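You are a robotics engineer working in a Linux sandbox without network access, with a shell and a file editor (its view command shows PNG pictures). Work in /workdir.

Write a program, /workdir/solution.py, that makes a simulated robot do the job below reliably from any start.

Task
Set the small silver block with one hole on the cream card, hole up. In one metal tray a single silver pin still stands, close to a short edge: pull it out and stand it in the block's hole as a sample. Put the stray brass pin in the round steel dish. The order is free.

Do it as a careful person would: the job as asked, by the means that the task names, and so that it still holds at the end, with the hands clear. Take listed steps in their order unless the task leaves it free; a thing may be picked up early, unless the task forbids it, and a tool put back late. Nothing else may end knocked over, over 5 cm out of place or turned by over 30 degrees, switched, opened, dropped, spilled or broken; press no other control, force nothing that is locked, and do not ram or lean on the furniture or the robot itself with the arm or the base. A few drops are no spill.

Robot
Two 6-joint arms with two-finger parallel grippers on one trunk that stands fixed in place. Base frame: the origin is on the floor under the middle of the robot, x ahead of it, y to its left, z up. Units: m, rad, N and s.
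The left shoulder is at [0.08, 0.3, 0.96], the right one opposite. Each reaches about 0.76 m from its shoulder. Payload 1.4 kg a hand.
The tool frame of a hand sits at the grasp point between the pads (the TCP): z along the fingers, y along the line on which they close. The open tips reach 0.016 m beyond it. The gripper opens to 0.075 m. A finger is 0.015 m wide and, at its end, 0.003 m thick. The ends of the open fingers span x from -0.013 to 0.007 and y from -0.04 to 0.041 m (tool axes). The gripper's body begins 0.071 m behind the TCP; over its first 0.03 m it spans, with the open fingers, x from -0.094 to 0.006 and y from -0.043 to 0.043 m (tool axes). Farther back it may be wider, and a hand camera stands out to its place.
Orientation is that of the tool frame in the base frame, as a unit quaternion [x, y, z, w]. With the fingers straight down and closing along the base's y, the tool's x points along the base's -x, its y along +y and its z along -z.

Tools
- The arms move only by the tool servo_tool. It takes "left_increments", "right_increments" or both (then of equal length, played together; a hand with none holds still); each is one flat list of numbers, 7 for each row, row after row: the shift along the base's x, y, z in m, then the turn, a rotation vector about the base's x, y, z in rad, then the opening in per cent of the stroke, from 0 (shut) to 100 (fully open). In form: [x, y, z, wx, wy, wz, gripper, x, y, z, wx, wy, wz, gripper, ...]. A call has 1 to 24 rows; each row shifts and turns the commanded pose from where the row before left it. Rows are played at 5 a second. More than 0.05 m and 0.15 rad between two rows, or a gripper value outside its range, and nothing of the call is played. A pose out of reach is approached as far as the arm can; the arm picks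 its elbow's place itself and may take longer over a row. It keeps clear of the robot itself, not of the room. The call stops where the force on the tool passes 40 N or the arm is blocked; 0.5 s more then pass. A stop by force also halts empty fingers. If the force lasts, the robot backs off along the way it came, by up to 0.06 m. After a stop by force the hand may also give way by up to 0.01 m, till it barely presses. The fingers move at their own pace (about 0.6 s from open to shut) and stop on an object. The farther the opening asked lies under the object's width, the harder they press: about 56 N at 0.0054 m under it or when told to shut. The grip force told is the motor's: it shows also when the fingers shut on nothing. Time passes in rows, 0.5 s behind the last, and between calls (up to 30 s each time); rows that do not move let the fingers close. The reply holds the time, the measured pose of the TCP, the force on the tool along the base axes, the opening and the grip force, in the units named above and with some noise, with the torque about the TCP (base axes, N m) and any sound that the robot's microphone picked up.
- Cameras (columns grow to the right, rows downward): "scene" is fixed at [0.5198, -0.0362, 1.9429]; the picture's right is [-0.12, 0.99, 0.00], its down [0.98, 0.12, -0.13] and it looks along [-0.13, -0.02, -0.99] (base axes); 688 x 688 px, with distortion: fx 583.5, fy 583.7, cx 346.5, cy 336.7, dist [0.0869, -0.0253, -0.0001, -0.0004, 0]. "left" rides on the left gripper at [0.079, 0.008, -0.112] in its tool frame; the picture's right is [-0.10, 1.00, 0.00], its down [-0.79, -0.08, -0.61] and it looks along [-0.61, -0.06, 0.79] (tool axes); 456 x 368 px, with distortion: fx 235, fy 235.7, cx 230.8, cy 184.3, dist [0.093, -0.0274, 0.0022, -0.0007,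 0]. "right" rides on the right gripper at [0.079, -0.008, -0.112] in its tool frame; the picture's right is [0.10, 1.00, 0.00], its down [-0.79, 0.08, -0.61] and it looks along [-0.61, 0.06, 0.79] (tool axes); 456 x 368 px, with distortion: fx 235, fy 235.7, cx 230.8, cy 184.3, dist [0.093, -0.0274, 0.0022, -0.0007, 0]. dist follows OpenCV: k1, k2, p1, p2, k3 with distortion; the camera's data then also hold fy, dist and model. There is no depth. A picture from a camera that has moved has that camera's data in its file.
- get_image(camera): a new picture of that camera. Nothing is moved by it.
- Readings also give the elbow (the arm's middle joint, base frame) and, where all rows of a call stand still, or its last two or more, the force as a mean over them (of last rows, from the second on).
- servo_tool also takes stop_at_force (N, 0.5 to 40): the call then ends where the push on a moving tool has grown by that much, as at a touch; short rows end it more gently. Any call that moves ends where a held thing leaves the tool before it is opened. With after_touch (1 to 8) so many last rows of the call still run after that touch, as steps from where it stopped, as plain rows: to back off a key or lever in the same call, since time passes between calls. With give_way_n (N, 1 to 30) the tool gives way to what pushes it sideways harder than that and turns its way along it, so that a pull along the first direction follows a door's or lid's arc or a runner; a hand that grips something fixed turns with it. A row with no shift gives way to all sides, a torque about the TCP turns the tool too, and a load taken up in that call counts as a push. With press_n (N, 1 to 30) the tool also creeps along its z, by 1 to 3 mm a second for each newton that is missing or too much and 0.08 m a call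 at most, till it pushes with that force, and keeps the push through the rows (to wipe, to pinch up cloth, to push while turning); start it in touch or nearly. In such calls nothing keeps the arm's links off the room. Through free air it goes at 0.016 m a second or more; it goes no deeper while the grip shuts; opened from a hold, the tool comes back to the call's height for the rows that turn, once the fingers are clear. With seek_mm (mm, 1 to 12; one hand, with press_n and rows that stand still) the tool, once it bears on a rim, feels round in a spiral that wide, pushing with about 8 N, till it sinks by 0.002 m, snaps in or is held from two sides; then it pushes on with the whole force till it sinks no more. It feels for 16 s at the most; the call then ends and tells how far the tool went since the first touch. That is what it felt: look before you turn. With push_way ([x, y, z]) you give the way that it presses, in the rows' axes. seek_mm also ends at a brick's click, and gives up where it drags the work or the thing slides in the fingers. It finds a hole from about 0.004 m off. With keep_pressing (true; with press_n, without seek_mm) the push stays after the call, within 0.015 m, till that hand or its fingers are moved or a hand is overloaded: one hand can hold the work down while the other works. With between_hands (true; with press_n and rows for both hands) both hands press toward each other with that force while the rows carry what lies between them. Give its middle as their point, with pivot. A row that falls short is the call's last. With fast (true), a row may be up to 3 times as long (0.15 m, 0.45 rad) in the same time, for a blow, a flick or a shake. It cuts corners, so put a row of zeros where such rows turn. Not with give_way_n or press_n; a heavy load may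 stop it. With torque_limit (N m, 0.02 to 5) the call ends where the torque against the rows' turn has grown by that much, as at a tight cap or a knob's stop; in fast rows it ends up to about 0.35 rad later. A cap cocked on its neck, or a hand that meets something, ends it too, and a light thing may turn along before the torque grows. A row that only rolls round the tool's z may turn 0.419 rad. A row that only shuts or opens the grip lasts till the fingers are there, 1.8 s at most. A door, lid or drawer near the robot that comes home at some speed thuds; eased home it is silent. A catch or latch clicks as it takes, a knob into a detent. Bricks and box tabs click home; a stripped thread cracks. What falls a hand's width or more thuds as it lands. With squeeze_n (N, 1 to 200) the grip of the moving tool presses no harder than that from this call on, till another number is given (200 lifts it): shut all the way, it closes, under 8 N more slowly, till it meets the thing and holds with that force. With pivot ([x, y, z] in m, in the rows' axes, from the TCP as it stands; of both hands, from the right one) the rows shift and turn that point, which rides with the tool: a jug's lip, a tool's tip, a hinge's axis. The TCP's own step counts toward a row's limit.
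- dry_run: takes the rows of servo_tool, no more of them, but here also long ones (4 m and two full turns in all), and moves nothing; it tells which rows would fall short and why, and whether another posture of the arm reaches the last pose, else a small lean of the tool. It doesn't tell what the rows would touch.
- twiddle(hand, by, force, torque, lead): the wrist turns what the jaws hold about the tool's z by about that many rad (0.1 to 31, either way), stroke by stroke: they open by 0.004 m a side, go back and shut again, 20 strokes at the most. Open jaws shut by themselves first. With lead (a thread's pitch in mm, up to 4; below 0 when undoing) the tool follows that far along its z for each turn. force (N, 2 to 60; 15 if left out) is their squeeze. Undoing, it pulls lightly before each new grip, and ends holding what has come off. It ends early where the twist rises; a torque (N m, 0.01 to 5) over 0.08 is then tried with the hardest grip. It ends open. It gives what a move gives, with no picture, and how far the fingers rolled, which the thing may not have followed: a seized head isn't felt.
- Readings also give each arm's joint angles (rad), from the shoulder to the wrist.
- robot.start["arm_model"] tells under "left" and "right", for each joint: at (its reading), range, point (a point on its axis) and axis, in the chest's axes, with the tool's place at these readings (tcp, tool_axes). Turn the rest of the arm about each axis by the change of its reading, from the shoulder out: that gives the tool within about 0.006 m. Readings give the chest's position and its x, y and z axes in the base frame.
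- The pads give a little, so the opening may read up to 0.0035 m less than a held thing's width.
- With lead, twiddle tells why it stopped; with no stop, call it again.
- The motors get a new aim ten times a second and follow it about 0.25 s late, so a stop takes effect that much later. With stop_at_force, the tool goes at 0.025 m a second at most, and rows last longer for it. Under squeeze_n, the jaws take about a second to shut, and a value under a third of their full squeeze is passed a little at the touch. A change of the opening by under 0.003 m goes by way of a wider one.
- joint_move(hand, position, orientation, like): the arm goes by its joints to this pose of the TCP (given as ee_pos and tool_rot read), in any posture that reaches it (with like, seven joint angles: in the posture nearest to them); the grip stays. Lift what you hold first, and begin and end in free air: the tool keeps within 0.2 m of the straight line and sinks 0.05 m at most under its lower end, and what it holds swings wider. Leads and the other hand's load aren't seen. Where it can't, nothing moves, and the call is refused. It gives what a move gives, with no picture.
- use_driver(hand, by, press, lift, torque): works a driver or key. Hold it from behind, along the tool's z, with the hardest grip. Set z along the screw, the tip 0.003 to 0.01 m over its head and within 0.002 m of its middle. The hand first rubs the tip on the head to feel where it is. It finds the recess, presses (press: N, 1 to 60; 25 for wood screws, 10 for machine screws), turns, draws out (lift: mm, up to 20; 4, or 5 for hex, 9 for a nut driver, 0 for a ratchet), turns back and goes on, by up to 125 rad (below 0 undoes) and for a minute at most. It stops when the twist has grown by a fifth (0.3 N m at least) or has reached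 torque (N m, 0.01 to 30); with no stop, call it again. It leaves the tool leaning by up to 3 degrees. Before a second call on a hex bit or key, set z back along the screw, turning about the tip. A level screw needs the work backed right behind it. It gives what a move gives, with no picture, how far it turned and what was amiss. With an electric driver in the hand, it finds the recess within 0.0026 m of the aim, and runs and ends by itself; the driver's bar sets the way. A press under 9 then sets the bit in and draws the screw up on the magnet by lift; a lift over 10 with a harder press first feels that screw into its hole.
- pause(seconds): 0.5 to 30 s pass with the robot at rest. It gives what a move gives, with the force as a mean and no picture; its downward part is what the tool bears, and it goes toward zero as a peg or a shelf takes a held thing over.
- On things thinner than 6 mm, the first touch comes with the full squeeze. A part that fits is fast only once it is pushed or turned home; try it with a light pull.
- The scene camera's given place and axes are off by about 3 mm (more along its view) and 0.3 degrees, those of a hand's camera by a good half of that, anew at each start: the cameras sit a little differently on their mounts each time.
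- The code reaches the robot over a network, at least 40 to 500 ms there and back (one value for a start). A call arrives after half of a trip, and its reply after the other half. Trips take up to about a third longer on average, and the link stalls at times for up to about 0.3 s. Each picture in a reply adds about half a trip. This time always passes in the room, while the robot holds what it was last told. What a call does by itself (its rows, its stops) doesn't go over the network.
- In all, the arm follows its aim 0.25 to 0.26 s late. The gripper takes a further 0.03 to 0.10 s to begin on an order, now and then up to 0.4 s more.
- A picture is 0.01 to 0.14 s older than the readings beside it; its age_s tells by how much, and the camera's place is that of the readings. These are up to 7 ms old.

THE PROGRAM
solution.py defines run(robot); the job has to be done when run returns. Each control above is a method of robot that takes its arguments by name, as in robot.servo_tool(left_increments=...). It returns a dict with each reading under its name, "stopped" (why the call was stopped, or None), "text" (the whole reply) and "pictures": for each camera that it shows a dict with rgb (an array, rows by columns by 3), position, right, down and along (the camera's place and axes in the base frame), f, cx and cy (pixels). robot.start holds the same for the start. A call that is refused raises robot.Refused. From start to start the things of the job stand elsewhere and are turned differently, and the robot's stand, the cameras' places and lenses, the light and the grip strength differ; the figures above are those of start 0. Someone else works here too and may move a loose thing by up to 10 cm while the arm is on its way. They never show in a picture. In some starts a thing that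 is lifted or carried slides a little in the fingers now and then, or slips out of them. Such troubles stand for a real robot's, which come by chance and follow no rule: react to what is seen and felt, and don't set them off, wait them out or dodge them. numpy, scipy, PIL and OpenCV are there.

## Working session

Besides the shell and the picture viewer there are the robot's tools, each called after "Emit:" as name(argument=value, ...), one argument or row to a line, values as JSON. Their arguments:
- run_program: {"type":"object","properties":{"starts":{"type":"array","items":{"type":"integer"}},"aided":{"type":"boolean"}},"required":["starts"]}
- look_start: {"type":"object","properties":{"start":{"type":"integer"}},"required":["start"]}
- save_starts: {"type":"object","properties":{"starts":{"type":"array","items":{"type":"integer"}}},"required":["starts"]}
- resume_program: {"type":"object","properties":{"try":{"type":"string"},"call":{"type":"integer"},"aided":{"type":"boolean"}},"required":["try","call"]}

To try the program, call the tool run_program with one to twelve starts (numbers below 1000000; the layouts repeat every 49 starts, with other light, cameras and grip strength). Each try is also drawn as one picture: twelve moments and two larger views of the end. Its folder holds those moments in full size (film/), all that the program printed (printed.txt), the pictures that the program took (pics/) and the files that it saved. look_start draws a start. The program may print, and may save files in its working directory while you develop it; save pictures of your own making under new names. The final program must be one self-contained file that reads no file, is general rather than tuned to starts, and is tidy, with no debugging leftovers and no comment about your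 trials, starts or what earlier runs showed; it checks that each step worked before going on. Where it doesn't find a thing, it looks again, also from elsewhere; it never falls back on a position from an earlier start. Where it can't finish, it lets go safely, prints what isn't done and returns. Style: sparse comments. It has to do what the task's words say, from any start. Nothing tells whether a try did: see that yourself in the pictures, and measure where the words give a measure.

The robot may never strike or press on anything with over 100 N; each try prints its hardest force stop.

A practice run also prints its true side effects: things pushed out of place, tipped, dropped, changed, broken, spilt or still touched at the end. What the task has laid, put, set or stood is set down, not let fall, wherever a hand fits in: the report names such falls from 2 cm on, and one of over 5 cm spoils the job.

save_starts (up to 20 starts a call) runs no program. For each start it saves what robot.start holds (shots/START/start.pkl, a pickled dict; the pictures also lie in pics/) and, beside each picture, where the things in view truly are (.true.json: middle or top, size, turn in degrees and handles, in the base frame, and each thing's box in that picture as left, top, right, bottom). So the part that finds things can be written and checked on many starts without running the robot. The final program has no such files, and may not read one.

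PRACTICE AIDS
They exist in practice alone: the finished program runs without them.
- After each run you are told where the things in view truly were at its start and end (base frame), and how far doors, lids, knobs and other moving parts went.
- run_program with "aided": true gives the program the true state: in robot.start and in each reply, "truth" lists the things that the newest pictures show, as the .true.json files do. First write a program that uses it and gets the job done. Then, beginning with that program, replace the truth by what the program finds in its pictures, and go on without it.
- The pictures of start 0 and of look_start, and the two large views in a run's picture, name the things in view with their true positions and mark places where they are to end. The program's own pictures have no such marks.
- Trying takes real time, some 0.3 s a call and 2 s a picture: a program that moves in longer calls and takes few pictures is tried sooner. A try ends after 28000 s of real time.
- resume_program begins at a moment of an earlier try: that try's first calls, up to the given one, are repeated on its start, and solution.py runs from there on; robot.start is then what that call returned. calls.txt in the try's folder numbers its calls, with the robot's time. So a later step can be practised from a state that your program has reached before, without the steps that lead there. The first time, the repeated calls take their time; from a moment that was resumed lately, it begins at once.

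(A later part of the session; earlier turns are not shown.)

```bash
cd /workdir; wc -l src/*.py; cat b.sh; cat src/e_job.py
```

```text
  215 src/a_base.py
  127 src/b_tray.py
  256 src/c_find.py
  333 src/d_arm.py
  514 src/e_job.py
   37 src/z_shim.py
 1482 total
# usage: b.sh extra-file|- [replay-run N]
cd /workdir; X=$1; [ "$X" = "-" ] && X=""
cat src/[a-y]*.py $X src/z_shim.py > solution.py
[ -n "$2" ] && sed -i "s/^_REPLAY = None/_REPLAY = ('$2', $3)/" solution.py
python -m py_compile solution.py
# ---------------------------------------------------------------- room for the hand

def finger_points(width):
    edges = np.concatenate([np.linspace(a, b, 5, endpoint=False) for a, b in zip(FINGER[:2], FINGER[1:3])])
    one = edges.reshape(-1, 3) + [0, width / 2, 0]
    return np.concatenate([one, one * [1, -1, 1]])


def gap_to_wall(dish, points):
    depth = (DISH_RIM - points[..., 2]) / (DISH_RIM - DISH_FLOOR)
    inner = np.interp(depth, [0, 1], [DISH_RADIUS - 0.0015, DISH_FLOOR_RADIUS])
    return np.maximum(inner - norm(dish.local(points)), points[..., 2] - DISH_RIM)


def berth(arm, dish, others, endwise, tilts):
    """The best way to lay a held pin into the dish: its merit, the fingertips' place and the tool's axes."""
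    grid = np.mgrid[-0.024:0.025:0.003, -0.024:0.025:0.003, 0:0.016:0.003].reshape(3, -1).T
    grid = grid[norm(grid[:, :2]) < 0.025]
    tips, found = at_height(dish.place, DISH_FLOOR + 0.001) + grid, []
    fingers = finger_points((PIN_LENGTH if endwise else 2 * PIN_RADIUS) + 0.005) - TIP
    for yaw in arm.bearing(dish.place) + np.arange(-80, 81, 8) * DEG:
        tilt = arm.lean([at_height(dish.place, OVER_DISH)], yaw, tilts[0], TIP)
        if tilt is None or tilt > tilts[1]:
            continue
        R = tool_axes(yaw, tilt)
        hand = tips[:, None] + fingers @ R.T
        pin = tips[:, None] + Thing(UP * 0.002, yaw + endwise * np.pi / 2).world(PIN_AXIS)
        wall = np.minimum(gap_to_wall(dish, hand).min(1), gap_to_wall(dish, pin).min(1) - 0.002)
        room = np.full(len(tips), 0.007)
        for other in others:
            room = np.minimum(room, gap_to_pin(other, at_height(pin, other.place[2])).min(1) - PIN_RADIUS)
            room = np.minimum(room, gap_to_pin(other, hand).min(1))
        merit = (room + 3 * np.minimum(wall - 0.004, 0) + np.minimum(wall - 0.007, 0) - 0.5 * grid[:, 2]
                 - 0.05 * norm(grid[:, :2]) - 0.002 * tilt - 0.001 * abs(yaw - arm.bearing(dish.place)))
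        for i in np.argsort(-merit)[:15]:
            if arm.solve(at_height(tips[i], OVER_DISH) - R @ TIP, R, margin=0.05, bend=0.33) is not None:
                found.append((merit[i], tips[i], R))
                break
    return max(found, key=lambda way: way[0], default=None)


def first(things):
    return next(filter(None, things), None)


def sideways(shift, R):
    return R[:, 1] * (R[:, 1] @ shift)


def around(thing, half):
    return thing.place, half


def rests_on(block, card):
    return np.all(np.abs(card.local(block.box(BLOCK_SIZE))) < CARD_SIZE / 2 + 0.001)


# ---------------------------------------------------------------- the job

class Job:
    def __init__(self, robot):
        self.robot = robot
        self.left, self.right = self.arms = Arm(robot, "left"), Arm(robot, "right")
        self.tray = self.block = self.card = self.dish = self.brass = self.scene = None
        self.pin_stands = self.brass_in_dish = False
        self.sights, self.missed = {}, []
        self.refuge = self.silver_foot = self.block_seen = None

    def overhead(self):
        self.scene = View(self.robot.get_image(camera="scene")["pictures"]["scene"])
        note_view("scene", self.scene)
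        return self.scene

    def overheads(self):
        """Views from above, with the arms out of the way in one place after another."""
        for swing in (60, 78, 42):
            for arm in self.arms:
                arm.park(swing * DEG)
            yield self.overhead()

    def glances(self):
        """Views of the bench with the areas to search in them: from above, then from the hands."""
        bench = self.tray.place - [0.045, 0.05, 0.0], [0.235, 0.55]
        yield self.scene, bench
        for view in self.overheads():
            yield view, bench
        for arm in self.arms:
            self.study_tray(arm)
            for ahead, aside in ((0.0, 0.03), (0.08, 0.2), (-0.08, 0.2), (0.0, 0.36)):
                spot = self.tray.place + [ahead, aside * arm.side, 0.0]
                arm.hover(spot + UP * 0.09, 16 * DEG)
                yield arm.look(), (spot, 0.15)
            arm.park()

    def beside_tray(self, view):
        return view.without(self.tray.box(TRAY_SIZE))

    def survey(self):
        """Finds all things anew."""
        tray = first(find_tray(view, ([0.55, 0.0], [0.3, 0.45])) for view in self.overheads())
        if tray is None:
            raise Trouble("the tray is not to be seen")
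        if self.tray and norm(tray.box(TRAY_SIZE) - self.tray.box(TRAY_SIZE)).max() > 0.004:
            self.sights = {}
            for arm in self.arms:
                arm.sightings = []
        self.tray, self.block, self.card, self.dish, self.brass = tray, None, None, None, None
        for view, area in self.glances():
            beside = self.beside_tray(view)
            self.card = self.card or find_card(beside, area)
            self.dish = self.dish or find_dish(beside, area)
            self.block = self.block or self.spot_block(view, area)
            self.brass = self.brass or self.spot_brass(view, area)
            if self.brass and self.dish:
                self.brass_in_dish = norm(self.dish.local(self.brass.place)) < DISH_FLOOR_RADIUS
            note("survey", self.tray, self.block, self.card, self.dish, self.brass)
            if self.block and self.card and (self.brass_in_dish or self.brass and self.dish):
                break
        if self.block:
            self.block_seen = self.scene, self.block
        for arm in self.arms:
            arm.park()

    def confirm(self, name, expected, seen, slack):
        """How far from its expected place a hand sees a thing. One that it misses is first looked for anew."""
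        note("confirm", name, seen and (seen.place - expected.place) * 1e3)
        if seen and norm(seen.place - expected.place) < slack and abs(wrap(seen.yaw - expected.yaw, np.pi)) < 0.2:
            return seen.place - expected.place
        if any(norm(place - expected.place) < 0.003 for place in self.missed):
            return np.zeros(3)
        self.missed.append(expected.place)
        raise Trouble(f"the {name} is not where it was")

    def ground(self, points, margin=0.0):
        """The height of the tray or the bench under these points."""
        return np.where((np.abs(self.tray.local(points)) < TRAY_SIZE / 2 + margin).all(-1), TRAY_TOP, BENCH)

    def spot_block(self, view, area):
        rest = self.beside_tray(view)
        if not self.pin_stands and self.silver_foot is None:
            return find_empty_block(rest, area)
        earlier, block = self.block_seen
        if self.dish:
            rest = rest.without(self.dish.world(ring(DISH_RADIUS + 0.003, 16)))
        if view is self.scene:
            rest = rest.changed_since(earlier, block.box(BLOCK_SIZE))
        return find_block(rest, area, block)

    def spot_brass(self, view, area):
        pin = find_brass(view, area, TRAY_TOP + PIN_RADIUS)
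        if pin and self.ground(pin.place) == TRAY_TOP:
            return pin
        return find_brass(view, area, BENCH + PIN_RADIUS)

    def fits(self, arm, p, R, width, floor):
        """Whether the hand is clear of the tray, the dish and the bench, working on a surface this high."""
        camera = p + R @ arm.mount - UP * 0.018 + at_height(ring(0.02, 6), 0.0)
        points = np.concatenate([p + finger_points(width) @ R.T, camera])
        top = self.ground(points, 0.003)
        if self.dish:
            top = np.where(norm(self.dish.local(points)) < DISH_RADIUS + 0.004, DISH_RIM, top)
        return np.all((points[:, 2] > top + 0.003) | (top <= floor)) and camera[0, 2] > self.ground(camera).max()

    def sight(self, arm):
        """Looks from the hand, and corrects the arm's poses by the tray's holes where they show well."""
        view = arm.look()
        found = fit_to_tray(view, self.tray)
        if found:
            fitted, holes, sure = found
            note("sight", holes, sure, (fitted.p - view.p) * 1e3)
            slack = (0.008 if sure else 0.004) if arm.sightings else 0.045 * sure
            if holes > 90 and norm(fitted.p - view.p) < slack:
                arm.calibrate(fitted)
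                note_view("sight" + arm.hand, fitted)
                return fitted
            if holes > 150 and sure and not arm.held:
                arm.sightings = []
                raise Trouble("the tray is not where it was")
        return view

    def study_tray(self, arm):
        """Takes two views of the tray from the hand, which also put the arm's poses right."""
        arm.grip, views = 100.0, []
        for aside in (0.2, 0.27, 0.34, 0.23):
            if len(arm.tips) < 2:
                bare = self.tray.place + [-0.03, aside * arm.side, 0.0]
                arm.hover(at_height(bare - 0.075 * heading(arm.bearing(bare)), CLEAR), 16 * DEG)
                arm.seat_camera()
        for back, aside, above, tilt in ((0.03, 0.05, 0.09, 20), (0.04, 0.07, 0.06, 25),
                                         (0.05, 0.02, 0.08, 22), (0.02, 0.04, 0.07, 18)):
            if len(views) < 2:
                arm.hover(self.tray.place + [-back, aside * arm.side, above], tilt * DEG)
                views += [view for view in [self.sight(arm)] if view.fitted]
        if len(views) < 2:
            arm.sightings = []
            raise Trouble("the tray is not where it was")
        self.sights[arm.hand] = views
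        return views

    def let_go(self, arm):
        """Sets down what the hand still holds where it is safe, and draws the hand back."""
        if arm.held:
            p, R, height = self.refuge
            arm.move(at_height(arm.pose()[0], height), arm.pose()[1], 0.005)
            arm.move(at_height(p, height), R, 0.012)
            arm.set_down(p, R)
        if arm.grip == 0:
            arm.jaws(arm.width() + 0.01)
        arm.withdraw()

    # -------- brass pin

    def brass_grip(self, pin, others):
        """How to take the brass pin so that it can also be laid down well: by its ends or its sides."""
        arm, found = self.left, []
        tip, bearing = pin.place - UP * 0.0023, arm.bearing(pin.place)
        for endwise, skew in ((True, 0), (False, 0), (False, 20 * DEG), (False, 40 * DEG)):
            off = wrap(pin.yaw + endwise * np.pi / 2 - bearing, np.pi)
            yaw = bearing + off - np.clip(off, -skew, skew)
            least = arm.lean([tip + UP * 0.02], yaw, 16 * DEG, TIP)
            for tilt in [] if least is None else [least] if endwise else np.arange(least, 56 * DEG, 12 * DEG):
                R, width = tool_axes(yaw, tilt), 0.054 if endwise else 0.02 + 0.014 * skew
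                way = berth(arm, self.dish, others, endwise, laying_tilts(endwise, tilt))
                if way and self.fits(arm, tip - R @ TIP, R, width, self.ground(tip)):
                    found.append((way[0] - 0.004 * skew - 0.002 * tilt, (endwise, yaw, tilt, width)))
        if not found:
            raise Trouble("the brass pin or the dish is out of reach")
        return best_of(found)

    def pick_lying(self, arm, pin, R, width, held, relook):
        """Takes up a lying pin with the very ends of the fingers."""
        p = at_height(pin.place - R @ NIP, pin.place[2] - 0.0022 - R[2] @ TIP)
        arm.grip = 100 * width / STROKE
        arm.move(p + way_out(R) * 0.05, R)
        p = p + sideways(self.confirm("pin", pin, relook(self.sight(arm)), 0.009), R)
        arm.settle(p + way_out(R) * 0.018, R, 0.003)
        self.sight(arm)
        arm.settle(p + UP * 0.008, R)
        arm.descend(p + UP * (0.001 if pin.place[2] > TRAY_TOP else -0.007), R)
        arm.take(held)
        self.refuge = arm.pose()[0], R, OVER_DISH - R[2] @ TIP
        arm.move(p + UP * 0.014, R, 0.004)
        arm.move(p + UP * 0.014 + way_out(R) * (self.refuge[2] - p[2] - 0.014), R, 0.008)

    def stow_brass(self):
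        arm = self.left
        if not (self.brass and self.dish):
            raise Trouble("the brass pin or the dish is not to be seen")
        pin = self.spot_brass(self.study_tray(arm)[0], around(self.brass, 0.04))
        if pin is None or self.ground(self.brass.place) == BENCH:
            pin = self.brass
        others = pins_in_dish(self.scene, self.dish)
        endwise, yaw, tilt, width = self.brass_grip(pin, others)
        note("grip", endwise, yaw / DEG, tilt / DEG)
        held = PIN_LENGTH if endwise else 2 * PIN_RADIUS
        self.pick_lying(arm, pin, tool_axes(yaw, tilt), width, held,
                        lambda view: self.spot_brass(view, around(pin, 0.05)))

        _, tip, R = berth(arm, self.dish, others, endwise, laying_tilts(endwise, tilt))
        back = self.dish.local(pin.place)
        for place in (self.dish.world(0.085 * back / norm(back)), tip):
            arm.move(at_height(place, OVER_DISH + 0.014) - R @ TIP, R, 0.015)
        view = arm.look()
        note_view("dish", view)
        seen = find_dish(self.beside_tray(view), around(self.dish, 0.08))
        p = tip + sideways(self.confirm("dish", self.dish, seen, 0.016), R) - R @ TIP
        arm.settle(p + UP * 0.022, R, 0.0015)
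        arm.descend(p, R, 0.004)
        if arm.pose()[0][2] > p[2] + 0.012:
            raise Trouble("the hand does not get down into the dish")
        arm.jaws(held + 0.003)
        arm.withdraw()
        self.brass_in_dish = True

    # -------- silver pin

    def look_at_block(self):
        arm = self.right
        arm.grip = 100.0
        arm.hover(at_height(self.block.place - 0.02 * heading(arm.bearing(self.block.place)), 0.985), 16 * DEG)
        view = self.beside_tray(arm.look())
        note_view("block", view)
        empty = find_empty_block(view, around(self.block, 0.06))
        note("empty", empty and hole_showing(view, empty.place) * 1e3)
        if self.pin_stands and empty and hole_showing(view, empty.place) > 0.004:
            self.pin_stands = False
            raise Trouble("the block's hole is empty")
        return view

    def find_silver(self):
        """The foot of the silver pin where it stands."""
        if "left" not in self.sights:
            self.study_tray(self.left)
            self.left.park()
        self.study_tray(self.right)
        if self.silver_foot is not None:
            return self.silver_foot
        hole = find_standing_pin(self.sights["left"] + self.sights["right"], self.tray)
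        if hole is None:
            raise Trouble("no pin stands in the tray")
        return hole - UP * (PIN_LENGTH - PIN_PROUD)

    def pull_pin(self, stand):
        """Lifts the standing pin; gives its foot in the tool's axes and the tilt that keeps it upright."""
        arm = self.right
        pinch = stand + UP * (PIN_LENGTH - 0.007)
        tilts = []
        for spare in (0.02, 0.06):
            places = [at_height(stand, TRAY_TOP + 0.05),
                      self.block.place + UP * 0.048 + spare * heading(arm.bearing(self.block.place))]
            tilts.append(arm.lean(places, [arm.bearing(place) for place in places], 28 * DEG))
        if tilts[0] is None:
            raise Trouble("the silver pin or the block is out of reach")
        tilt = max(tilts[0], min(tilts[1] or 0.0, 38 * DEG))
        note("tilt", tilt / DEG)
        R = tool_axes(arm.bearing(stand), tilt)
        p = pinch - R @ PINCH
        arm.grip = 35.0
        arm.move(p + way_out(R) * 0.03, R)
        sighted = self.sight(arm).fitted
        arm.settle(p, R, 0.002)
        for _ in range(3):
            sighted |= self.sight(arm).fitted
            if np.all(np.abs((p - arm.pose()[0]) @ R) < [0.002, 0.001, 0.002]):
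                break
            arm.settle(p, R, 0.0008, tries=2)
        if self.silver_foot is None:
            self.confirm("tray", self.tray, self.tray if sighted else None, 0.001)
        self.sights, self.silver_foot = {}, None
        arm.take(2 * PIN_RADIUS)
        p, R = arm.tool_of(self.sight(arm))
        foot = (stand - p) @ R * [1, 0, 1]
        note("foot", (stand - p) @ R * 1e3)
        self.refuge = p, R, BLOCK_TOP + 0.014 - R[2] @ foot
        arm.move(at_height(p, self.refuge[2]), R, 0.003)
        arm.lead = arm.lead * arm.SIDEWAYS
        return foot, np.arctan2(-R[2, 0], -R[2, 2])

    def land_pin(self, foot, tilt, beyond):
        """Sets the pin's foot on the block, this far beyond the hole; gives the hole and the tool's axes."""
        arm = self.right
        for _ in range(3):
            yaw = arm.bearing(self.block.place)
            R = tool_axes(yaw, tilt)
            offset = beyond * heading(yaw) - R @ foot
            arm.move(self.block.place + offset + UP * 0.015, R, 0.015, wiggle=1.0)
            self.refuge = self.block.place + offset, R, self.refuge[2]
            view, area = self.beside_tray(arm.look()), around(self.block, 0.14)
            note_view("hover", view)
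            block = find_empty_block(view, area) or find_empty_block(self.beside_tray(self.overhead()), area)
            if block is None:
                raise Trouble("the block is not where it was")
            if norm(block.place - self.block.place) < 0.02:
                break
            self.block = block
        hole = block.place
        for height in (0.01, 0.007):
            hole = track_hole(view, hole, arm.point(foot, view), 0.003)
            arm.settle(hole + offset + UP * height, R, tries=3)
            view = arm.look()
        hole = track_hole(view, hole, arm.point(foot, view), 0.003)
        arm.descend(hole + offset - UP * 0.019, R)
        return view.locate(view.project(hole), max(arm.point(foot)[2], BLOCK_TOP - 0.006)), R

    def insert(self, foot, hole, R):
        """Draws the pin's foot back till it covers the hole, and presses lightly; tells whether it sank."""
        arm, top = self.right, hole[2]
        frame, goal = rot(UP * arm.bearing(hole)), arm.pose(arm.goal)[0]
        for _ in range(24):
            view = arm.look()
            showing = hole_showing(view, hole)
            if showing > 0.0025:
                hole = track_hole(view, hole, arm.point(foot, view), 0.001)
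            beyond, aside, above = (arm.point(foot, view) - hole) @ frame
            note(" feel", np.array([beyond, aside, above]) * 1e3, showing * 1e3, arm.lag() @ frame * 1e3)
            if showing < 0.0003 or beyond < -0.004 or above < -0.0015:
                break
            press = 0.001 if above > 0.0006 else np.clip(arm.lag()[2] + 0.0025, 0, 0.001)
            goal = goal - frame @ [0.0015 if showing > 0.0045 else 0.0009, np.clip(0.8 * aside, -0.001, 0.001), press]
            arm.move(goal, R, wiggle=0.6)

        def push(force, depth, wiggle):
            arm.load = -force
            p = arm.pose()[0] - UP * depth
            arm.move(p + sideways(hole - arm.point(foot), R), R, 0.002, wiggle)
            note(" seat", (arm.point(foot) - hole) @ frame * 1e3, arm.lag() @ frame * 1e3)

        for force in (1.0, 1.5, 2.0, 2.0):
            if arm.point(foot)[2] > top - 0.002:
                push(force, 0.0, 0.3 + 0.4 * force)
        for _ in range(6):
            if top - 0.017 < arm.point(foot)[2] < top - 0.002:
                push(0.5, 0.006, 0.7)
        arm.load = 0.0
        sunk = arm.point(foot)[2] < top - 0.011
        p = arm.pose()[0]
        arm.move(p if sunk else at_height(p, self.refuge[2]), R, 0.004)
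        return sunk

    def stand_pin(self):
        arm = self.right
        if not self.block:
            raise Trouble("the block is not to be seen")
        foot, tilt = self.pull_pin(self.find_silver())
        try:
            for beyond, aside in np.array([[7, 0], [10, 1], [10, -1], [12, 0], [9, 2], [9, -2]]) / 1000:
                if self.insert(foot + [0, aside, 0], *self.land_pin(foot + [0, aside, 0], tilt, beyond)):
                    break
            else:
                raise Trouble("the silver pin did not go into the hole")
        except Trouble:
            if arm.held:
                p, R, _ = self.refuge
                arm.descend(p - UP * 0.035, R)
                self.silver_foot = arm.point(foot)
                arm.jaws(0.02)
            raise
        arm.jaws(0.025)
        arm.withdraw()
        self.pin_stands = True
        self.look_at_block()

    # -------- block

    def block_grip(self, block, goal):
        arm, found = self.right, []
        for quarter in range(4):
            yaw = wrap(block.yaw + quarter * np.pi / 2)
            held = BLOCK_SIZE[1 - quarter % 2]
            square = goal.yaw + quarter * np.pi / 2
            off = wrap(arm.bearing(goal.place) - square, np.pi)
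            for end_yaw in (arm.bearing(goal.place) - off, arm.bearing(goal.place)):
                places = [at_height(thing.place, BLOCK_TOP + 0.018) for thing in (block, goal)]
                tilt = arm.lean(places, [yaw, end_yaw], 16 * DEG)
                if tilt is None or abs(yaw - arm.bearing(block.place)) > 80 * DEG:
                    continue
                poses = [(at_height(place, BLOCK_TOP - 0.006) - R @ PINCH, R)
                         for place, R in zip(places, (tool_axes(yaw, tilt), tool_axes(end_yaw, tilt)))]
                for spare in (0.022, 0.012):
                    if all(self.fits(arm, *pose, held + spare, BENCH) for pose in poses):
                        cost = tilt + 8 * held - 20 * spare + 0.12 * abs(wrap(end_yaw - square, np.pi))
                        found.append((-cost, (*poses, held, held + spare)))
        if not found:
            raise Trouble("the block or the card is out of reach")
        return best_of(found)

    def set_block(self):
        arm = self.right
        if not (self.block and self.card):
            raise Trouble("the block or the card is not to be seen")
        if self.silver_foot is not None and norm(self.block.local(self.silver_foot)) < 0.035:
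            raise Trouble("the silver pin stands loose on the block")
        (p, R), (end_p, end_R), held, width = self.block_grip(self.block, self.card)
        note("block grip", held, width, np.arccos(-R[2, 2]) / DEG)
        seen = find_block(self.look_at_block(), around(self.block, 0.06), self.block)
        p = p + sideways(self.confirm("block", self.block, seen, 0.014), arm.pose()[1])
        arm.grip = 100 * width / STROKE
        arm.move(p + way_out(R) * 0.055, R)
        arm.settle(p + way_out(R) * 0.03, R, 0.002)
        arm.settle(p, R, 0.002)
        arm.take(held)
        height = p[2] + 0.02 + self.ground(np.linspace(self.block.place, self.card.place), 0.04).max() - BENCH
        self.refuge = p, R, height
        arm.bear(BLOCK_WEIGHT)
        arm.move(at_height(p, height), R, 0.004)
        note("lifted", (arm.pose()[0] - p) * 1e3)
        arm.move(at_height(end_p, height), end_R, 0.012)
        note("carried", (arm.pose()[0] - end_p) * 1e3)
        arm.set_down(end_p, end_R)
        arm.jaws(width)
        arm.withdraw()
        self.block = Thing(at_height(self.card.place, BLOCK_TOP))
        self.look_at_block()

    def undone(self):
        on_card = self.block and self.card and rests_on(self.block, self.card)
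        steps = ((self.brass_in_dish, self.stow_brass, "the brass pin is not in the dish"),
                 (self.pin_stands, self.stand_pin, "the silver pin does not stand in the block"),
                 (on_card, self.set_block, "the block is not on the card"))
        return [(step, words) for done, step, words in steps if not done]


def laying_tilts(endwise, tilt):
    return (10 * DEG, 58 * DEG) if endwise else (tilt - 6 * DEG, tilt + 6 * DEG)


def attempt(job, action):
    """Runs an action; after trouble, frees the hands. Tells whether it went through."""
    try:
        action()
        return True
    except (Trouble, job.robot.Refused) as trouble:
        print(f"Trouble: {trouble}.")
        note("TROUBLE", trouble)
    for arm in job.arms:
        for _ in range(2):
            with suppress(Trouble, job.robot.Refused):
                job.let_go(arm)
                break
    return False


def run(robot):
    job, tries = Job(robot), Counter()
    for arm in job.arms:
        arm.move(at_height(arm.pose()[0], 1.02), tool_axes(0, 14 * DEG))
    while attempt(job, job.survey) or attempt(job, job.survey):
        step = first(step for step, _ in job.undone() if tries[step] < TRIES)
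        if step is None:
            break
        tries[step] += 1
        attempt(job, step)
    for _, words in job.undone():
        print(f"Not done: {words}.")
```

```bash
cd /workdir; cat src/a_base.py src/d_arm.py src/z_shim.py
```

```text
"""Stands the silver pin in the block, sets the block on the card, and puts the brass pin in the dish."""
import copy
from collections import Counter
from contextlib import suppress
from dataclasses import dataclass

import cv2
import numpy as np
from scipy import ndimage
from scipy.optimize import least_squares, minimize
from scipy.spatial import cKDTree
from scipy.spatial.transform import Rotation

DEG = np.pi / 180
UP = np.array([0.0, 0.0, 1.0])

BENCH = 0.900
TRAY_TOP = BENCH + 0.019
TRAY_SIZE = np.array([0.142, 0.192])
GRID = np.array([15, 20])
PITCH = 0.0087
BLOCK_TOP = BENCH + 0.024
BLOCK_SIZE = np.array([0.050, 0.040])
BLOCK_WEIGHT = 3.7
HOLE_RADIUS = 0.00325
CARD_SIZE = np.array([0.105, 0.074])
DISH_RADIUS = 0.044
DISH_FLOOR_RADIUS = 0.036
DISH_RIM = BENCH + 0.035
DISH_FLOOR = BENCH + 0.004
OVER_DISH = DISH_RIM + 0.012
CLEAR = BENCH + 0.085
PIN_RADIUS = 0.003
PIN_LENGTH = 0.040
PIN_PROUD = 0.024
PIN_AXIS = np.linspace([-PIN_LENGTH / 2, 0], [PIN_LENGTH / 2, 0], 11)

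TRIES = 5
STROKE = 0.075
PINCH = np.array([-0.001, 0.0, 0.008])
NIP = np.array([0.003, 0.0, 0.012])
TIP = np.array([0.006, 0.0, 0.016])
FINGER = np.array([[[0.007, 0.004, 0.017], [0.001, 0.004, 0.017], [0.001, -0.001, 0.017], [0.007, -0.001, 0.017]],
                   [[0.007, 0.009, -0.01], [-0.013, 0.009, -0.01], [-0.013, -0.001, -0.01], [0.007, -0.001, -0.01]],
                   [[0.007, 0.028, -0.05], [-0.03, 0.028, -0.05], [-0.03, -0.001, -0.05], [0.007, -0.001, -0.05]],
                   [[0.007, 0.028, -0.08], [-0.03, 0.028, -0.08], [-0.03, -0.04, -0.08], [0.007, -0.04, -0.08]]])
FINGERTIPS = np.array([[0.0055, -0.0396, 0.016], [0.0055, 0.0396, 0.016]])


class Trouble(Exception):
    """A step did not work out."""


# ---------------------------------------------------------------- geometry

def rot(vector):
    return cv2.Rodrigues(np.asarray(vector, float))[0]


def rotvec(R):
    return Rotation.from_matrix(R).as_rotvec()


def norm(a):
    return np.linalg.norm(a, axis=-1)


def wrap(angle, period=2 * np.pi):
    return (angle + period / 2) % period - period / 2


def heading(yaw):
    return np.array([np.cos(yaw), np.sin(yaw), 0.0])


def at_height(xy, z):
    xy = np.asarray(xy, float)[..., :2]
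    return np.concatenate([xy, np.broadcast_to(z, xy.shape[:-1])[..., None]], -1)


def tool_axes(yaw, tilt):
    """Jaws closing level and across `yaw`, fingers swung out from straight down by `tilt`."""
    return rot(UP * yaw) @ rot([0, -tilt, 0]) @ np.diag([-1.0, 1.0, -1.0])


@dataclass
class Thing:
    place: np.ndarray
    yaw: float = 0.0

    def world(self, local):
        return self.place + at_height(local, 0.0) @ rot(UP * self.yaw).T

    def box(self, size):
        top = self.world(np.array([[-1, -1], [1, -1], [1, 1], [-1, 1]]) * size / 2)
        return np.concatenate([top, at_height(top, BENCH)])

    def local(self, points):
        return (at_height(points, 0.0) - self.place) @ rot(UP * self.yaw)[:, :2]


# ---------------------------------------------------------------- pictures

def blur(image, sigma):
    return cv2.GaussianBlur(image, (0, 0), sigma)


def sample(image, uv):
    return ndimage.map_coordinates(image, [uv[..., 1], uv[..., 0]], order=1, mode="nearest")


def peaks(score, floor, size):
    """Local maxima as sub-pixel (row, column), strongest first, and their values."""
    top = (score == cv2.dilate(score, np.ones((size, size)))) & (score > floor)
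    top[[0, -1]] = top[:, [0, -1]] = False
    i, j = np.nonzero(top)
    mid = score[i, j]
    shift = [0.5 * (a - b) / (a + b - 2 * mid - 1e-9)
             for a, b in ((score[i - 1, j], score[i + 1, j]), (score[i, j - 1], score[i, j + 1]))]
    order = np.argsort(-mid)
    return np.c_[i + shift[0], j + shift[1]][order], mid[order]


class View:
    """One picture with the pose of its camera."""

    def __init__(self, picture):
        self.rgb = np.asarray(picture["rgb"], np.float32)
        self.shade = np.log(self.rgb.mean(2) + 12)
        self.p = np.array(picture["position"], float)
        axes = np.array([picture["right"], picture["down"], picture["along"]])
        self.R = Rotation.from_matrix(axes.T).as_matrix()
        self.focal = np.array([picture["f"], picture.get("fy", picture["f"])])
        self.centre = np.array([picture["cx"], picture["cy"]])
        self.dist = np.array(picture.get("dist", np.zeros(5)), float)
        self.fitted = False
        self.free = np.pad(np.ones(np.array(self.shade.shape) - 4, np.float32), 2)

    def distort(self, xy):
        k1, k2, p1, p2, k3 = self.dist
        x, y = np.moveaxis(np.clip(xy, -1.3, 1.3), -1, 0)
        r = np.minimum(x * x + y * y, 2.0)
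        skew = np.stack([2 * p1 * x * y + p2 * (r + 2 * x * x), p1 * (r + 2 * y * y) + 2 * p2 * x * y], -1)
        return xy * (1 + r * (k1 + r * (k2 + r * k3)))[..., None] + skew

    def project(self, points):
        c = (np.asarray(points) - self.p) @ self.R
        return self.distort(c[..., :2] / np.maximum(c[..., 2:], 1e-4)) * self.focal + self.centre

    def ray(self, uv):
        xy = seen = (np.asarray(uv) - self.centre) / self.focal
        for _ in range(8):
            xy = xy + seen - self.distort(xy)
        way = at_height(xy, 1.0) @ self.R.T
        return way / norm(way)[..., None]

    def locate(self, uv, z):
        way = self.ray(uv)
        return self.p + way * ((z - self.p[2]) / np.minimum(way[..., 2], -1e-3))[..., None]

    def without(self, points):
        """The view with what these points span left out."""
        view = copy.copy(self)
        view.free = self.free.copy()
        points = np.reshape(points, (-1, 3))
        points = points[(points - self.p) @ self.R[:, 2] > 0.01]
        if len(points):
            cv2.fillConvexPoly(view.free, cv2.convexHull(np.round(self.project(points)).astype(np.int32)), 0)
        return view

    def changed_since(self, earlier, points=()):
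        """The view with only what has changed since an earlier one, and what these points span."""
        change = blur(self.shade - earlier.shade, 1.5)
        kept = (np.abs(change - np.median(change)) > 0.1) * self.free + self.free - self.without(points).free
        view = copy.copy(self)
        view.free = self.free * (cv2.dilate(kept, np.ones((25, 25))) > 0)
        return view

    def shows(self, points):
        return sample(self.free, self.project(np.atleast_2d(points))) > 0.99


def yellowness(view):
    red, green, blue = np.moveaxis(view.rgb + 12, -1, 0)
    return np.log((red + green) / (2 * blue))


class Plan:
    """A view redrawn from straight above on a level plane; rows run along x, columns along y."""

    def __init__(self, view, area, z, step):
        centre, half = area
        count = (np.broadcast_to(half, 2) / step).astype(int)
        self.view, self.step, self.z = view, step, z
        self.origin = np.asarray(centre[:2]) - count * step
        self.points = self.world(np.stack(np.indices(2 * count + 1), -1))
        self.uv = view.project(self.points).astype(np.float32)
        self.shade = self.redraw(view.shade)
        self.free = self.redraw(view.free) > 0.99

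    def redraw(self, image):
        return cv2.remap(image, self.uv, None, cv2.INTER_CUBIC, borderMode=cv2.BORDER_REPLICATE)

    def world(self, cells):
        return at_height(self.origin + np.asarray(cells) * self.step, self.z)

    def dark_spots(self, floor):
        """Places of dark spots of a pin hole's size, and their contrast."""
        score = blur(self.shade, 0.0035 / self.step) - blur(self.shade, 0.0018 / self.step)
        size = int(0.002 / self.step) * 2 + 1
        score[cv2.erode(self.free.astype(np.uint8), np.ones((2 * size - 1,) * 2)) == 0] = 0
        cells, contrast = peaks(score, floor, size)
        return self.world(cells), contrast


# ---------------------------------------------------------------- the arms

class Chain:
    """Kinematics of one arm, from the model that the robot gives."""

    def __init__(self, start, hand):
        model, chest = start["arm_model"][hand], np.array(start["chest position"])
        self.used = [i for i, axis in enumerate(model["axis"]) if np.any(axis)]
        self.home = np.array(model["at"])[self.used]
        self.limits = np.array(model["range"])[self.used]
        self.points = np.array(model["point"])[self.used] + chest
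        axes = np.array(model["axis"])[self.used]
        self.axes = axes / norm(axes)[:, None]
        self.tcp = np.array(model["tcp"]) + chest
        self.R = Rotation.from_matrix(np.array(model["tool_axes"]).T).as_matrix()
        upper, fore = np.diff(self.points[1:4], axis=0)
        self.straight = self.home[2] - np.arccos(upper @ fore / norm(upper) / norm(fore))

    def forward(self, q):
        R, shift, axes, points = np.eye(3), np.zeros(3), np.empty((6, 3)), np.empty((6, 3))
        for i, (axis, point, angle) in enumerate(zip(self.axes, self.points, q - self.home)):
            axes[i], points[i] = R @ axis, R @ point + shift
            R = R @ rot(axis * angle)
            shift = points[i] - R @ point
        return R @ self.tcp + shift, R @ self.R, axes, points

    def pose(self, q):
        return self.forward(q)[:2]

    def inverse(self, p, R, q):
        q = np.array(q, float)
        for _ in range(20):
            p0, R0, axes, points = self.forward(q)
            error = np.r_[p - p0, rotvec(R @ R0.T)]
            if np.abs(error).max() < 1e-5:
                return q
            J = np.vstack([np.cross(axes, p0 - points).T, axes.T])
            change = np.linalg.solve(J.T @ J + 1e-7 * np.eye(6), J.T @ error)
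            q += change * min(1.0, 0.5 / np.abs(change).max())
            q[2] = max(q[2], self.straight + 0.04)
        return None

    def confine(self, q):
        low = np.maximum(self.limits[:, 0], [-9, -9, self.straight + 0.1, -9, -9, -9])
        return np.clip(q, low + 0.01, self.limits[:, 1] - 0.01)

    def allows(self, q, margin=0.02, bend=0.15):
        return (q is not None and q[2] > self.straight + bend
                and np.all((q > self.limits[:, 0] + margin) & (q < self.limits[:, 1] - margin)))


class Arm:
    """One arm. Its poses are true ones: readings corrected by what its camera has seen."""

    # Expected size of the errors in the joints' zeros, the arm's foot and the camera's axes.
    SPREAD = np.r_[np.array([0.7, 0.7, 0.7, 3, 2.5, 2.5]) * DEG, 0.01, 0.006, 0.01, [0.2 * DEG] * 3]

    STIFFNESS = np.array([80.0, 80.0, 80.0, 10.0, 10.0, 10.0])
    SIDEWAYS = np.array([1, 0, 0, 0, 1, 1])
    WIGGLE = np.outer([1.4, -1.2, 1.0, -0.8, 0.6, -0.4, 0.2, 0.0], [0.006, 0.012, -0.014, 0.008, 0.006, 0.006])

    def __init__(self, robot, hand):
        self.robot, self.hand, self.reply = robot, hand, robot.start
        self.chain = Chain(robot.start, hand)
        self.side = np.sign(self.chain.points[0][1])
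        self.goal = self.aim = self.chain.home
        self.lead, self.load = np.zeros(6), 0.0
        self.grip, self.held = 100.0, None
        view = View(robot.start["pictures"][hand])
        self.mount_R = self.chain.R.T @ view.R
        self.mount_told = self.chain.R.T @ (view.p - self.chain.tcp)
        self.mount = self.mount_told.copy()
        self.errors, self.drift = np.zeros(12), np.zeros(3)
        self.sightings, self.tips = [], {}

    def read(self, name):
        return np.array(self.reply[f"{self.hand}_{name}"], float)

    def joints_at(self, p, R):
        coarse = self.read("joint angles")[self.chain.used]
        fine = self.chain.inverse(p, R, coarse)
        return coarse if fine is None else fine

    def joints(self):
        return self.joints_at(self.read("ee_pos"), Rotation.from_quat(self.read("tool_rot")).as_matrix())

    def pose(self, q=None):
        p, R = self.chain.pose((self.joints() if q is None else q) + self.errors[:6])
        return p + self.errors[6:9] + self.drift, R

    def solve(self, p, R, **margins):
        q = self.chain.inverse(p - self.errors[6:9] - self.drift, R, self.goal)
        q = None if q is None else q - self.errors[:6]
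        return q if self.chain.allows(q, **margins) else None

    def bearing(self, place):
        away = place - self.chain.points[0]
        return np.arctan2(away[1], away[0])

    def look(self):
        """A picture from the hand once it has come to rest, with the fingers left out."""
        p = self.read("ee_pos")
        for _ in range(4):
            view = View(self.robot.get_image(camera=self.hand)["pictures"][self.hand])
            R = view.R @ self.mount_R.T
            before, p = p, view.p - R @ self.mount_told
            if norm(p - before) < 0.001:
                break
            note("   moving", norm(p - before) * 1e3)
        view.joints = self.joints_at(p, R)
        p, R = self.tool_of(self.posed(view))
        for side in (-1, 1):
            sections = p + (FINGER + [0, self.read("opening") / 2, 0]) * [1, side, 1] @ R.T
            for pair in zip(sections, sections[1:]):
                view = view.without(pair)
        return view

    def posed(self, view):
        p, R = self.pose(view.joints)
        view.p, view.R = p + R @ self.mount, R @ rot(self.errors[9:]) @ self.mount_R
        return view

    def tool_of(self, view):
        R = view.R @ (rot(self.errors[9:]) @ self.mount_R).T
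        return view.p - R @ self.mount, R

    def point(self, local, view=None):
        """Where a point of the tool is now, or was in a view."""
        p, R = self.tool_of(view) if view else self.pose()
        return p + R @ local

    def calibrate(self, view):
        """Fits the arm's errors to all views whose true pose is known, this one included."""
        self.sightings = [s for s in self.sightings if np.abs(s[0] - view.joints).max() > 0.05][-7:]
        self.sightings.append((view.joints, view.p, view.R))
        self.drift = np.zeros(3)

        def misfit(x):
            self.errors, rows = x * self.SPREAD, [x]
            for q, seen_p, seen_R in self.sightings:
                p, R = self.pose(q)
                rows.append(rotvec(seen_R @ (R @ rot(self.errors[9:]) @ self.mount_R).T) / (0.15 * DEG))
                rows.append((seen_p - p - R @ self.mount) / 0.0008)
            return np.concatenate(rows)

        self.drift = 0.0008 * misfit(least_squares(misfit, self.errors / self.SPREAD, max_nfev=4).x)[-3:]

    def seat_camera(self):
        """Finds the camera's true place on the hand from where it sees the open fingertips."""
        view = self.look()
        note_view("seat" + self.hand, view)
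        view.p, view.R = self.mount_told, self.mount_R
        for finger, near in enumerate(view.project(FINGERTIPS)):
            tip = find_fingertip(view.shade, near)
            if tip is not None:
                self.tips[finger] = tip

        def misfit(x):
            view.p = self.mount_told + 0.002 * x
            return np.r_[(view.project(FINGERTIPS) - [self.tips[0], self.tips[1]]).ravel() / 0.3, x]

        if len(self.tips) == 2:
            self.mount = self.mount_told + 0.002 * least_squares(misfit, np.zeros(3)).x
        note("mount", len(self.tips) == 2, (self.mount - self.mount_told) * 1e3)

    def play(self, path):
        """Goes through these postures, with the command leading by what friction and load take away."""
        before, aims = self.aim - self.goal, []
        for share, q in zip(np.linspace(0, 1, len(path) + 1)[1:], path):
            p, R, axes, points = self.chain.forward(q)
            lead = self.lead + self.load * np.cross(axes, p + R @ PINCH - points)[:, 2] / self.STIFFNESS
            aims.append(self.chain.confine(q + before + min(2 * share, 1) * (lead - before)))
        for first in range(0, len(aims), 24):
            rows, (p, R) = [], self.chain.pose(self.aim)
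            for q in aims[first:first + 24]:
                next_p, next_R = self.chain.pose(q)
                rows += [*(next_p - p), *rotvec(next_R @ R.T), self.grip]
                p, R = next_p, next_R
            self.reply = self.robot.servo_tool(**{f"{self.hand}_increments": [float(x) for x in rows]})
            self.aim = q
            if self.reply["stopped"] or "out of reach" in self.reply["text"]:
                note("STOPPED", self.reply["text"])
                self.goal = self.aim = self.joints()
                self.load = 0.0
                self.check_hold()
                raise Trouble(f"the {self.hand} arm was stopped")
        self.goal = path[-1]
        self.check_hold()

    def check_hold(self):
        if self.held and self.width() < self.held - 0.003:
            self.held, self.load = None, 0.0
            raise Trouble(f"the {self.hand} hand has lost its hold")

    def nearest(self, p, R):
        """The posture for a pose, with the hand leaning outward as far as the arm needs."""
        outward = np.cross(heading(self.bearing(p)), UP)
        postures = (self.solve(p, rot(outward * angle) @ R) for angle in np.arange(0, 0.6, 0.015))
        return next((q for q in postures if q is not None), None)

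    def line(self, p, R, step):
        """Postures along the straight way to a pose, or along the joints' way where that is barred."""
        goal = self.nearest(p, R)
        if goal is None:
            raise Trouble("a place is out of reach")
        p0, R0 = self.pose(self.goal)
        turn = rotvec(self.pose(goal)[1] @ R0.T)
        if norm(rotvec(self.pose(goal)[1] @ R.T)) > 0.01: note("   leaning", norm(rotvec(self.pose(goal)[1] @ R.T)))
        count = int(max(norm(p - p0) / step, norm(turn) / 0.1, np.abs(goal - self.goal).max() / 0.13)) + 1
        ramp = 3 if count > 1 and step > 0.006 else 1
        path = [self.solve(p0 + s * (p - p0), rot(s * turn) @ R0) for s in eased(count, ramp)]
        if any(q is None for q in path):
            return [self.goal + s * (goal - self.goal) for s in eased(3 * count // 2 + 1, ramp)]
        return path

    def move(self, p, R, step=0.025, wiggle=0.0):
        """Goes to a pose; a fading wiggle at the end frees the joints from their friction."""
        path = self.line(p, R, step)
        self.play(path + list(path[-1] + wiggle * self.WIGGLE) if wiggle else path)

    def lag(self):
        return self.pose(self.aim)[0] - self.pose()[0]

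    def settle(self, p, R, tolerance=0.001, tries=4):
        for _ in range(tries):
            self.move(p, R, 0.006, wiggle=1.0)
            note("   settle", (p - self.pose()[0]) * 1e3)
            if np.all(np.abs(p - self.pose()[0]) < [tolerance, tolerance, 0.003]):
                break
            self.lead = np.clip(self.lead + 0.6 * (self.goal - self.joints()), -0.03, 0.03)

    def descend(self, p, R, stride=0.0025):
        """Creeps down to a pose; tells whether the tool came to bear on something before that."""
        goal, now = self.pose(self.goal)[0], self.pose()[0]
        while now[2] > p[2] + 0.0005:
            goal = goal + np.clip((p - now) * [0.5, 0.5, 1], [-0.0005, -0.0005, -stride], [0.0005, 0.0005, -0.001])
            self.move(goal, R, 0.0015)
            before, now = now, self.pose()[0]
            note("   sink", (now - p) * 1e3, self.lag() * 1e3)
            if self.lag()[2] < -0.006 and goal[2] < now[2] - 0.007 and now[2] > before[2] - 0.0006:
                self.lead = self.lead * self.SIDEWAYS
                self.move(at_height(p, now[2] - 0.002), R, 0.0015)
                return True
        return False

    def bear(self, load):
        self.load = load
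        self.play([self.goal] * 12)

    def jaws(self, width):
        self.grip, self.held = float(np.clip(100 * width / STROKE, 0, 100)), None
        self.play([self.goal] * 2)

    def take(self, width):
        self.jaws(0.0)
        note("width", self.width() * 1e3)
        if not width - 0.0035 < self.width() < width + 0.003:
            raise Trouble(f"the {self.hand} hand has missed its grip")
        self.held = self.width()

    def set_down(self, p, R):
        """Lowers what the hand holds till it rests; p is where the tool is expected to be by then."""
        self.move(p + UP * 0.004, R, 0.003)
        self.bear(0.0)
        if not self.descend(p - UP * 0.015, R):
            raise Trouble("the ground was not felt")

    def width(self):
        return float(self.read("opening"))

    def lean(self, places, yaws, least, point=PINCH):
        """The least tilt at which a point of the tool gets to all these places, if there is one."""
        for tilt in np.arange(least, 62 * DEG, 2 * DEG):
            axes = [tool_axes(yaw, tilt) for yaw in np.broadcast_to(yaws, len(places))]
            if all(self.solve(p - R @ point, R, margin=0.07, bend=0.4) is not None for p, R in zip(places, axes)):
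                return tilt
        return None

    def hover(self, place, tilt):
        """Brings the empty hand to a place in free air, or as near to it as the arm reaches."""
        yaw = self.bearing(place)
        for short in np.arange(0, 0.4, 0.02):
            p = place - short * heading(yaw)
            found = self.lean([p], yaw, tilt, np.zeros(3))
            if found is not None and found < 50 * DEG:
                return self.move(p, tool_axes(yaw, found))
        raise Trouble("a place is out of reach")

    def withdraw(self):
        """Draws the hand up and back till it is clear of all things."""
        p, R = self.pose()
        path = [self.nearest(p + way_out(R) * rise, R) for rise in np.arange(0.004, CLEAR - p[2], 0.005)]
        path = [q for q in path if q is not None]
        self.lead = self.lead * self.SIDEWAYS
        if len(path) > 1:
            self.play(path)

    def park(self, swing=60 * DEG):
        self.withdraw()
        p = at_height(self.chain.points[0] + 0.27 * heading(self.side * swing), 1.03)
        if norm(p - self.pose()[0]) > 0.03:
            self.move(p, tool_axes(self.side * swing, 15 * DEG))


def eased(count, ramp):
    """Shares of a way, in steps of at most 1 / count that grow and shrink over `ramp` steps."""
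    steps = np.minimum(np.arange(1, count + ramp), ramp)
    steps = np.minimum(steps, steps[::-1])
    return np.cumsum(steps) / steps.sum()


def way_out(R):
    """Up and back along the fingers, by one unit of height."""
    return (UP - R[:, 2]) / (1 - R[2, 2])


def find_fingertip(shade, near):
    """The point of a dark finger that rises from below in the picture, if the ground behind it is plain."""
    zoom, size = 4, np.array([30, 32])
    corner = np.round(near).astype(int) - [15, 14]
    patch = np.exp(shade[corner[1]:corner[1] + size[1], corner[0]:corner[0] + size[0]])
    patch = cv2.resize(patch, None, fx=zoom, fy=zoom, interpolation=cv2.INTER_CUBIC)
    dark, light = np.percentile(patch[-6 * zoom:], 15), np.percentile(patch[:12 * zoom], 30)
    labels, _ = ndimage.label(patch < (dark + light) / 2)
    if light < 1.7 * dark or not labels[-1].any():
        return None
    rows, columns = np.nonzero(labels == np.argmax(np.bincount(labels[-1])[1:]) + 1)
    if rows.min() == 0 or not 6.5 * zoom < np.ptp(columns[rows < rows.min() + 5 * zoom]) < 11 * zoom:
        return None
    tip = np.array([columns[rows < rows.min() + 3 * zoom].mean(), rows.min()])
    return corner + (tip + 0.5) / zoom - 0.5




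import pickle as _pickle, time as _time
_LOG = []
_REPLAY = None
class _Rec:
    def __init__(s, r):
        s._r = r; s.start = r.start; s.Refused = r.Refused; s._old = []
        if _REPLAY:
            s.start, old = _pickle.load(open(f'/workdir/runs/{_REPLAY[0]}/log.pkl', 'rb')); s._old = old[:_REPLAY[1]]
    def __getattr__(s, n):
        def g(**kw):
            if len(_LOG) < len(s._old):
                m, k, r = s._old[len(_LOG)]; assert m == n and set(k) == set(kw), (len(_LOG), m, n, k.keys(), kw.keys())
            else: r = getattr(s._r, n)(**kw)
            _LOG.append((n, kw, r)); return r
        return g
def note(*a):
    print(f"[{len(_LOG)}]", *[np.round(x, 4 if np.abs(x).max() < 1.2 else 2) if isinstance(x, (np.ndarray, float, np.floating)) and np.size(x) else x for x in a], file=_notes, flush=True)
_VIEWS = {}
def note_view(name, v):
    _VIEWS[f"{name}@{len(_LOG)}"] = (len(_LOG), v.p, v.R, v.free > 0)
def note_truth(*names):
    for r in _LOG[::-1]:
        if r[0] == 'get_image':
            note('      truth', [(t['name'], t['centre'], t['tilt'], t['yaw']) for t in r[2].get('truth', []) if t['name'] in names]) if 'truth' in r[2] else 0
            return
_run = run
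def run(robot):
    global _notes
    _notes = open('notes.txt', 'w')
    np.set_printoptions(precision=4, suppress=True, linewidth=200)
    rec = _Rec(robot); t0 = _time.time()
    try: _run(rec)
    finally:
        note('real time', _time.time() - t0, 'cpu', _time.process_time())
        _pickle.dump((rec.start, _LOG), open('log.pkl', 'wb')); _pickle.dump(_VIEWS, open('views2.pkl', 'wb')); _notes.close()
```

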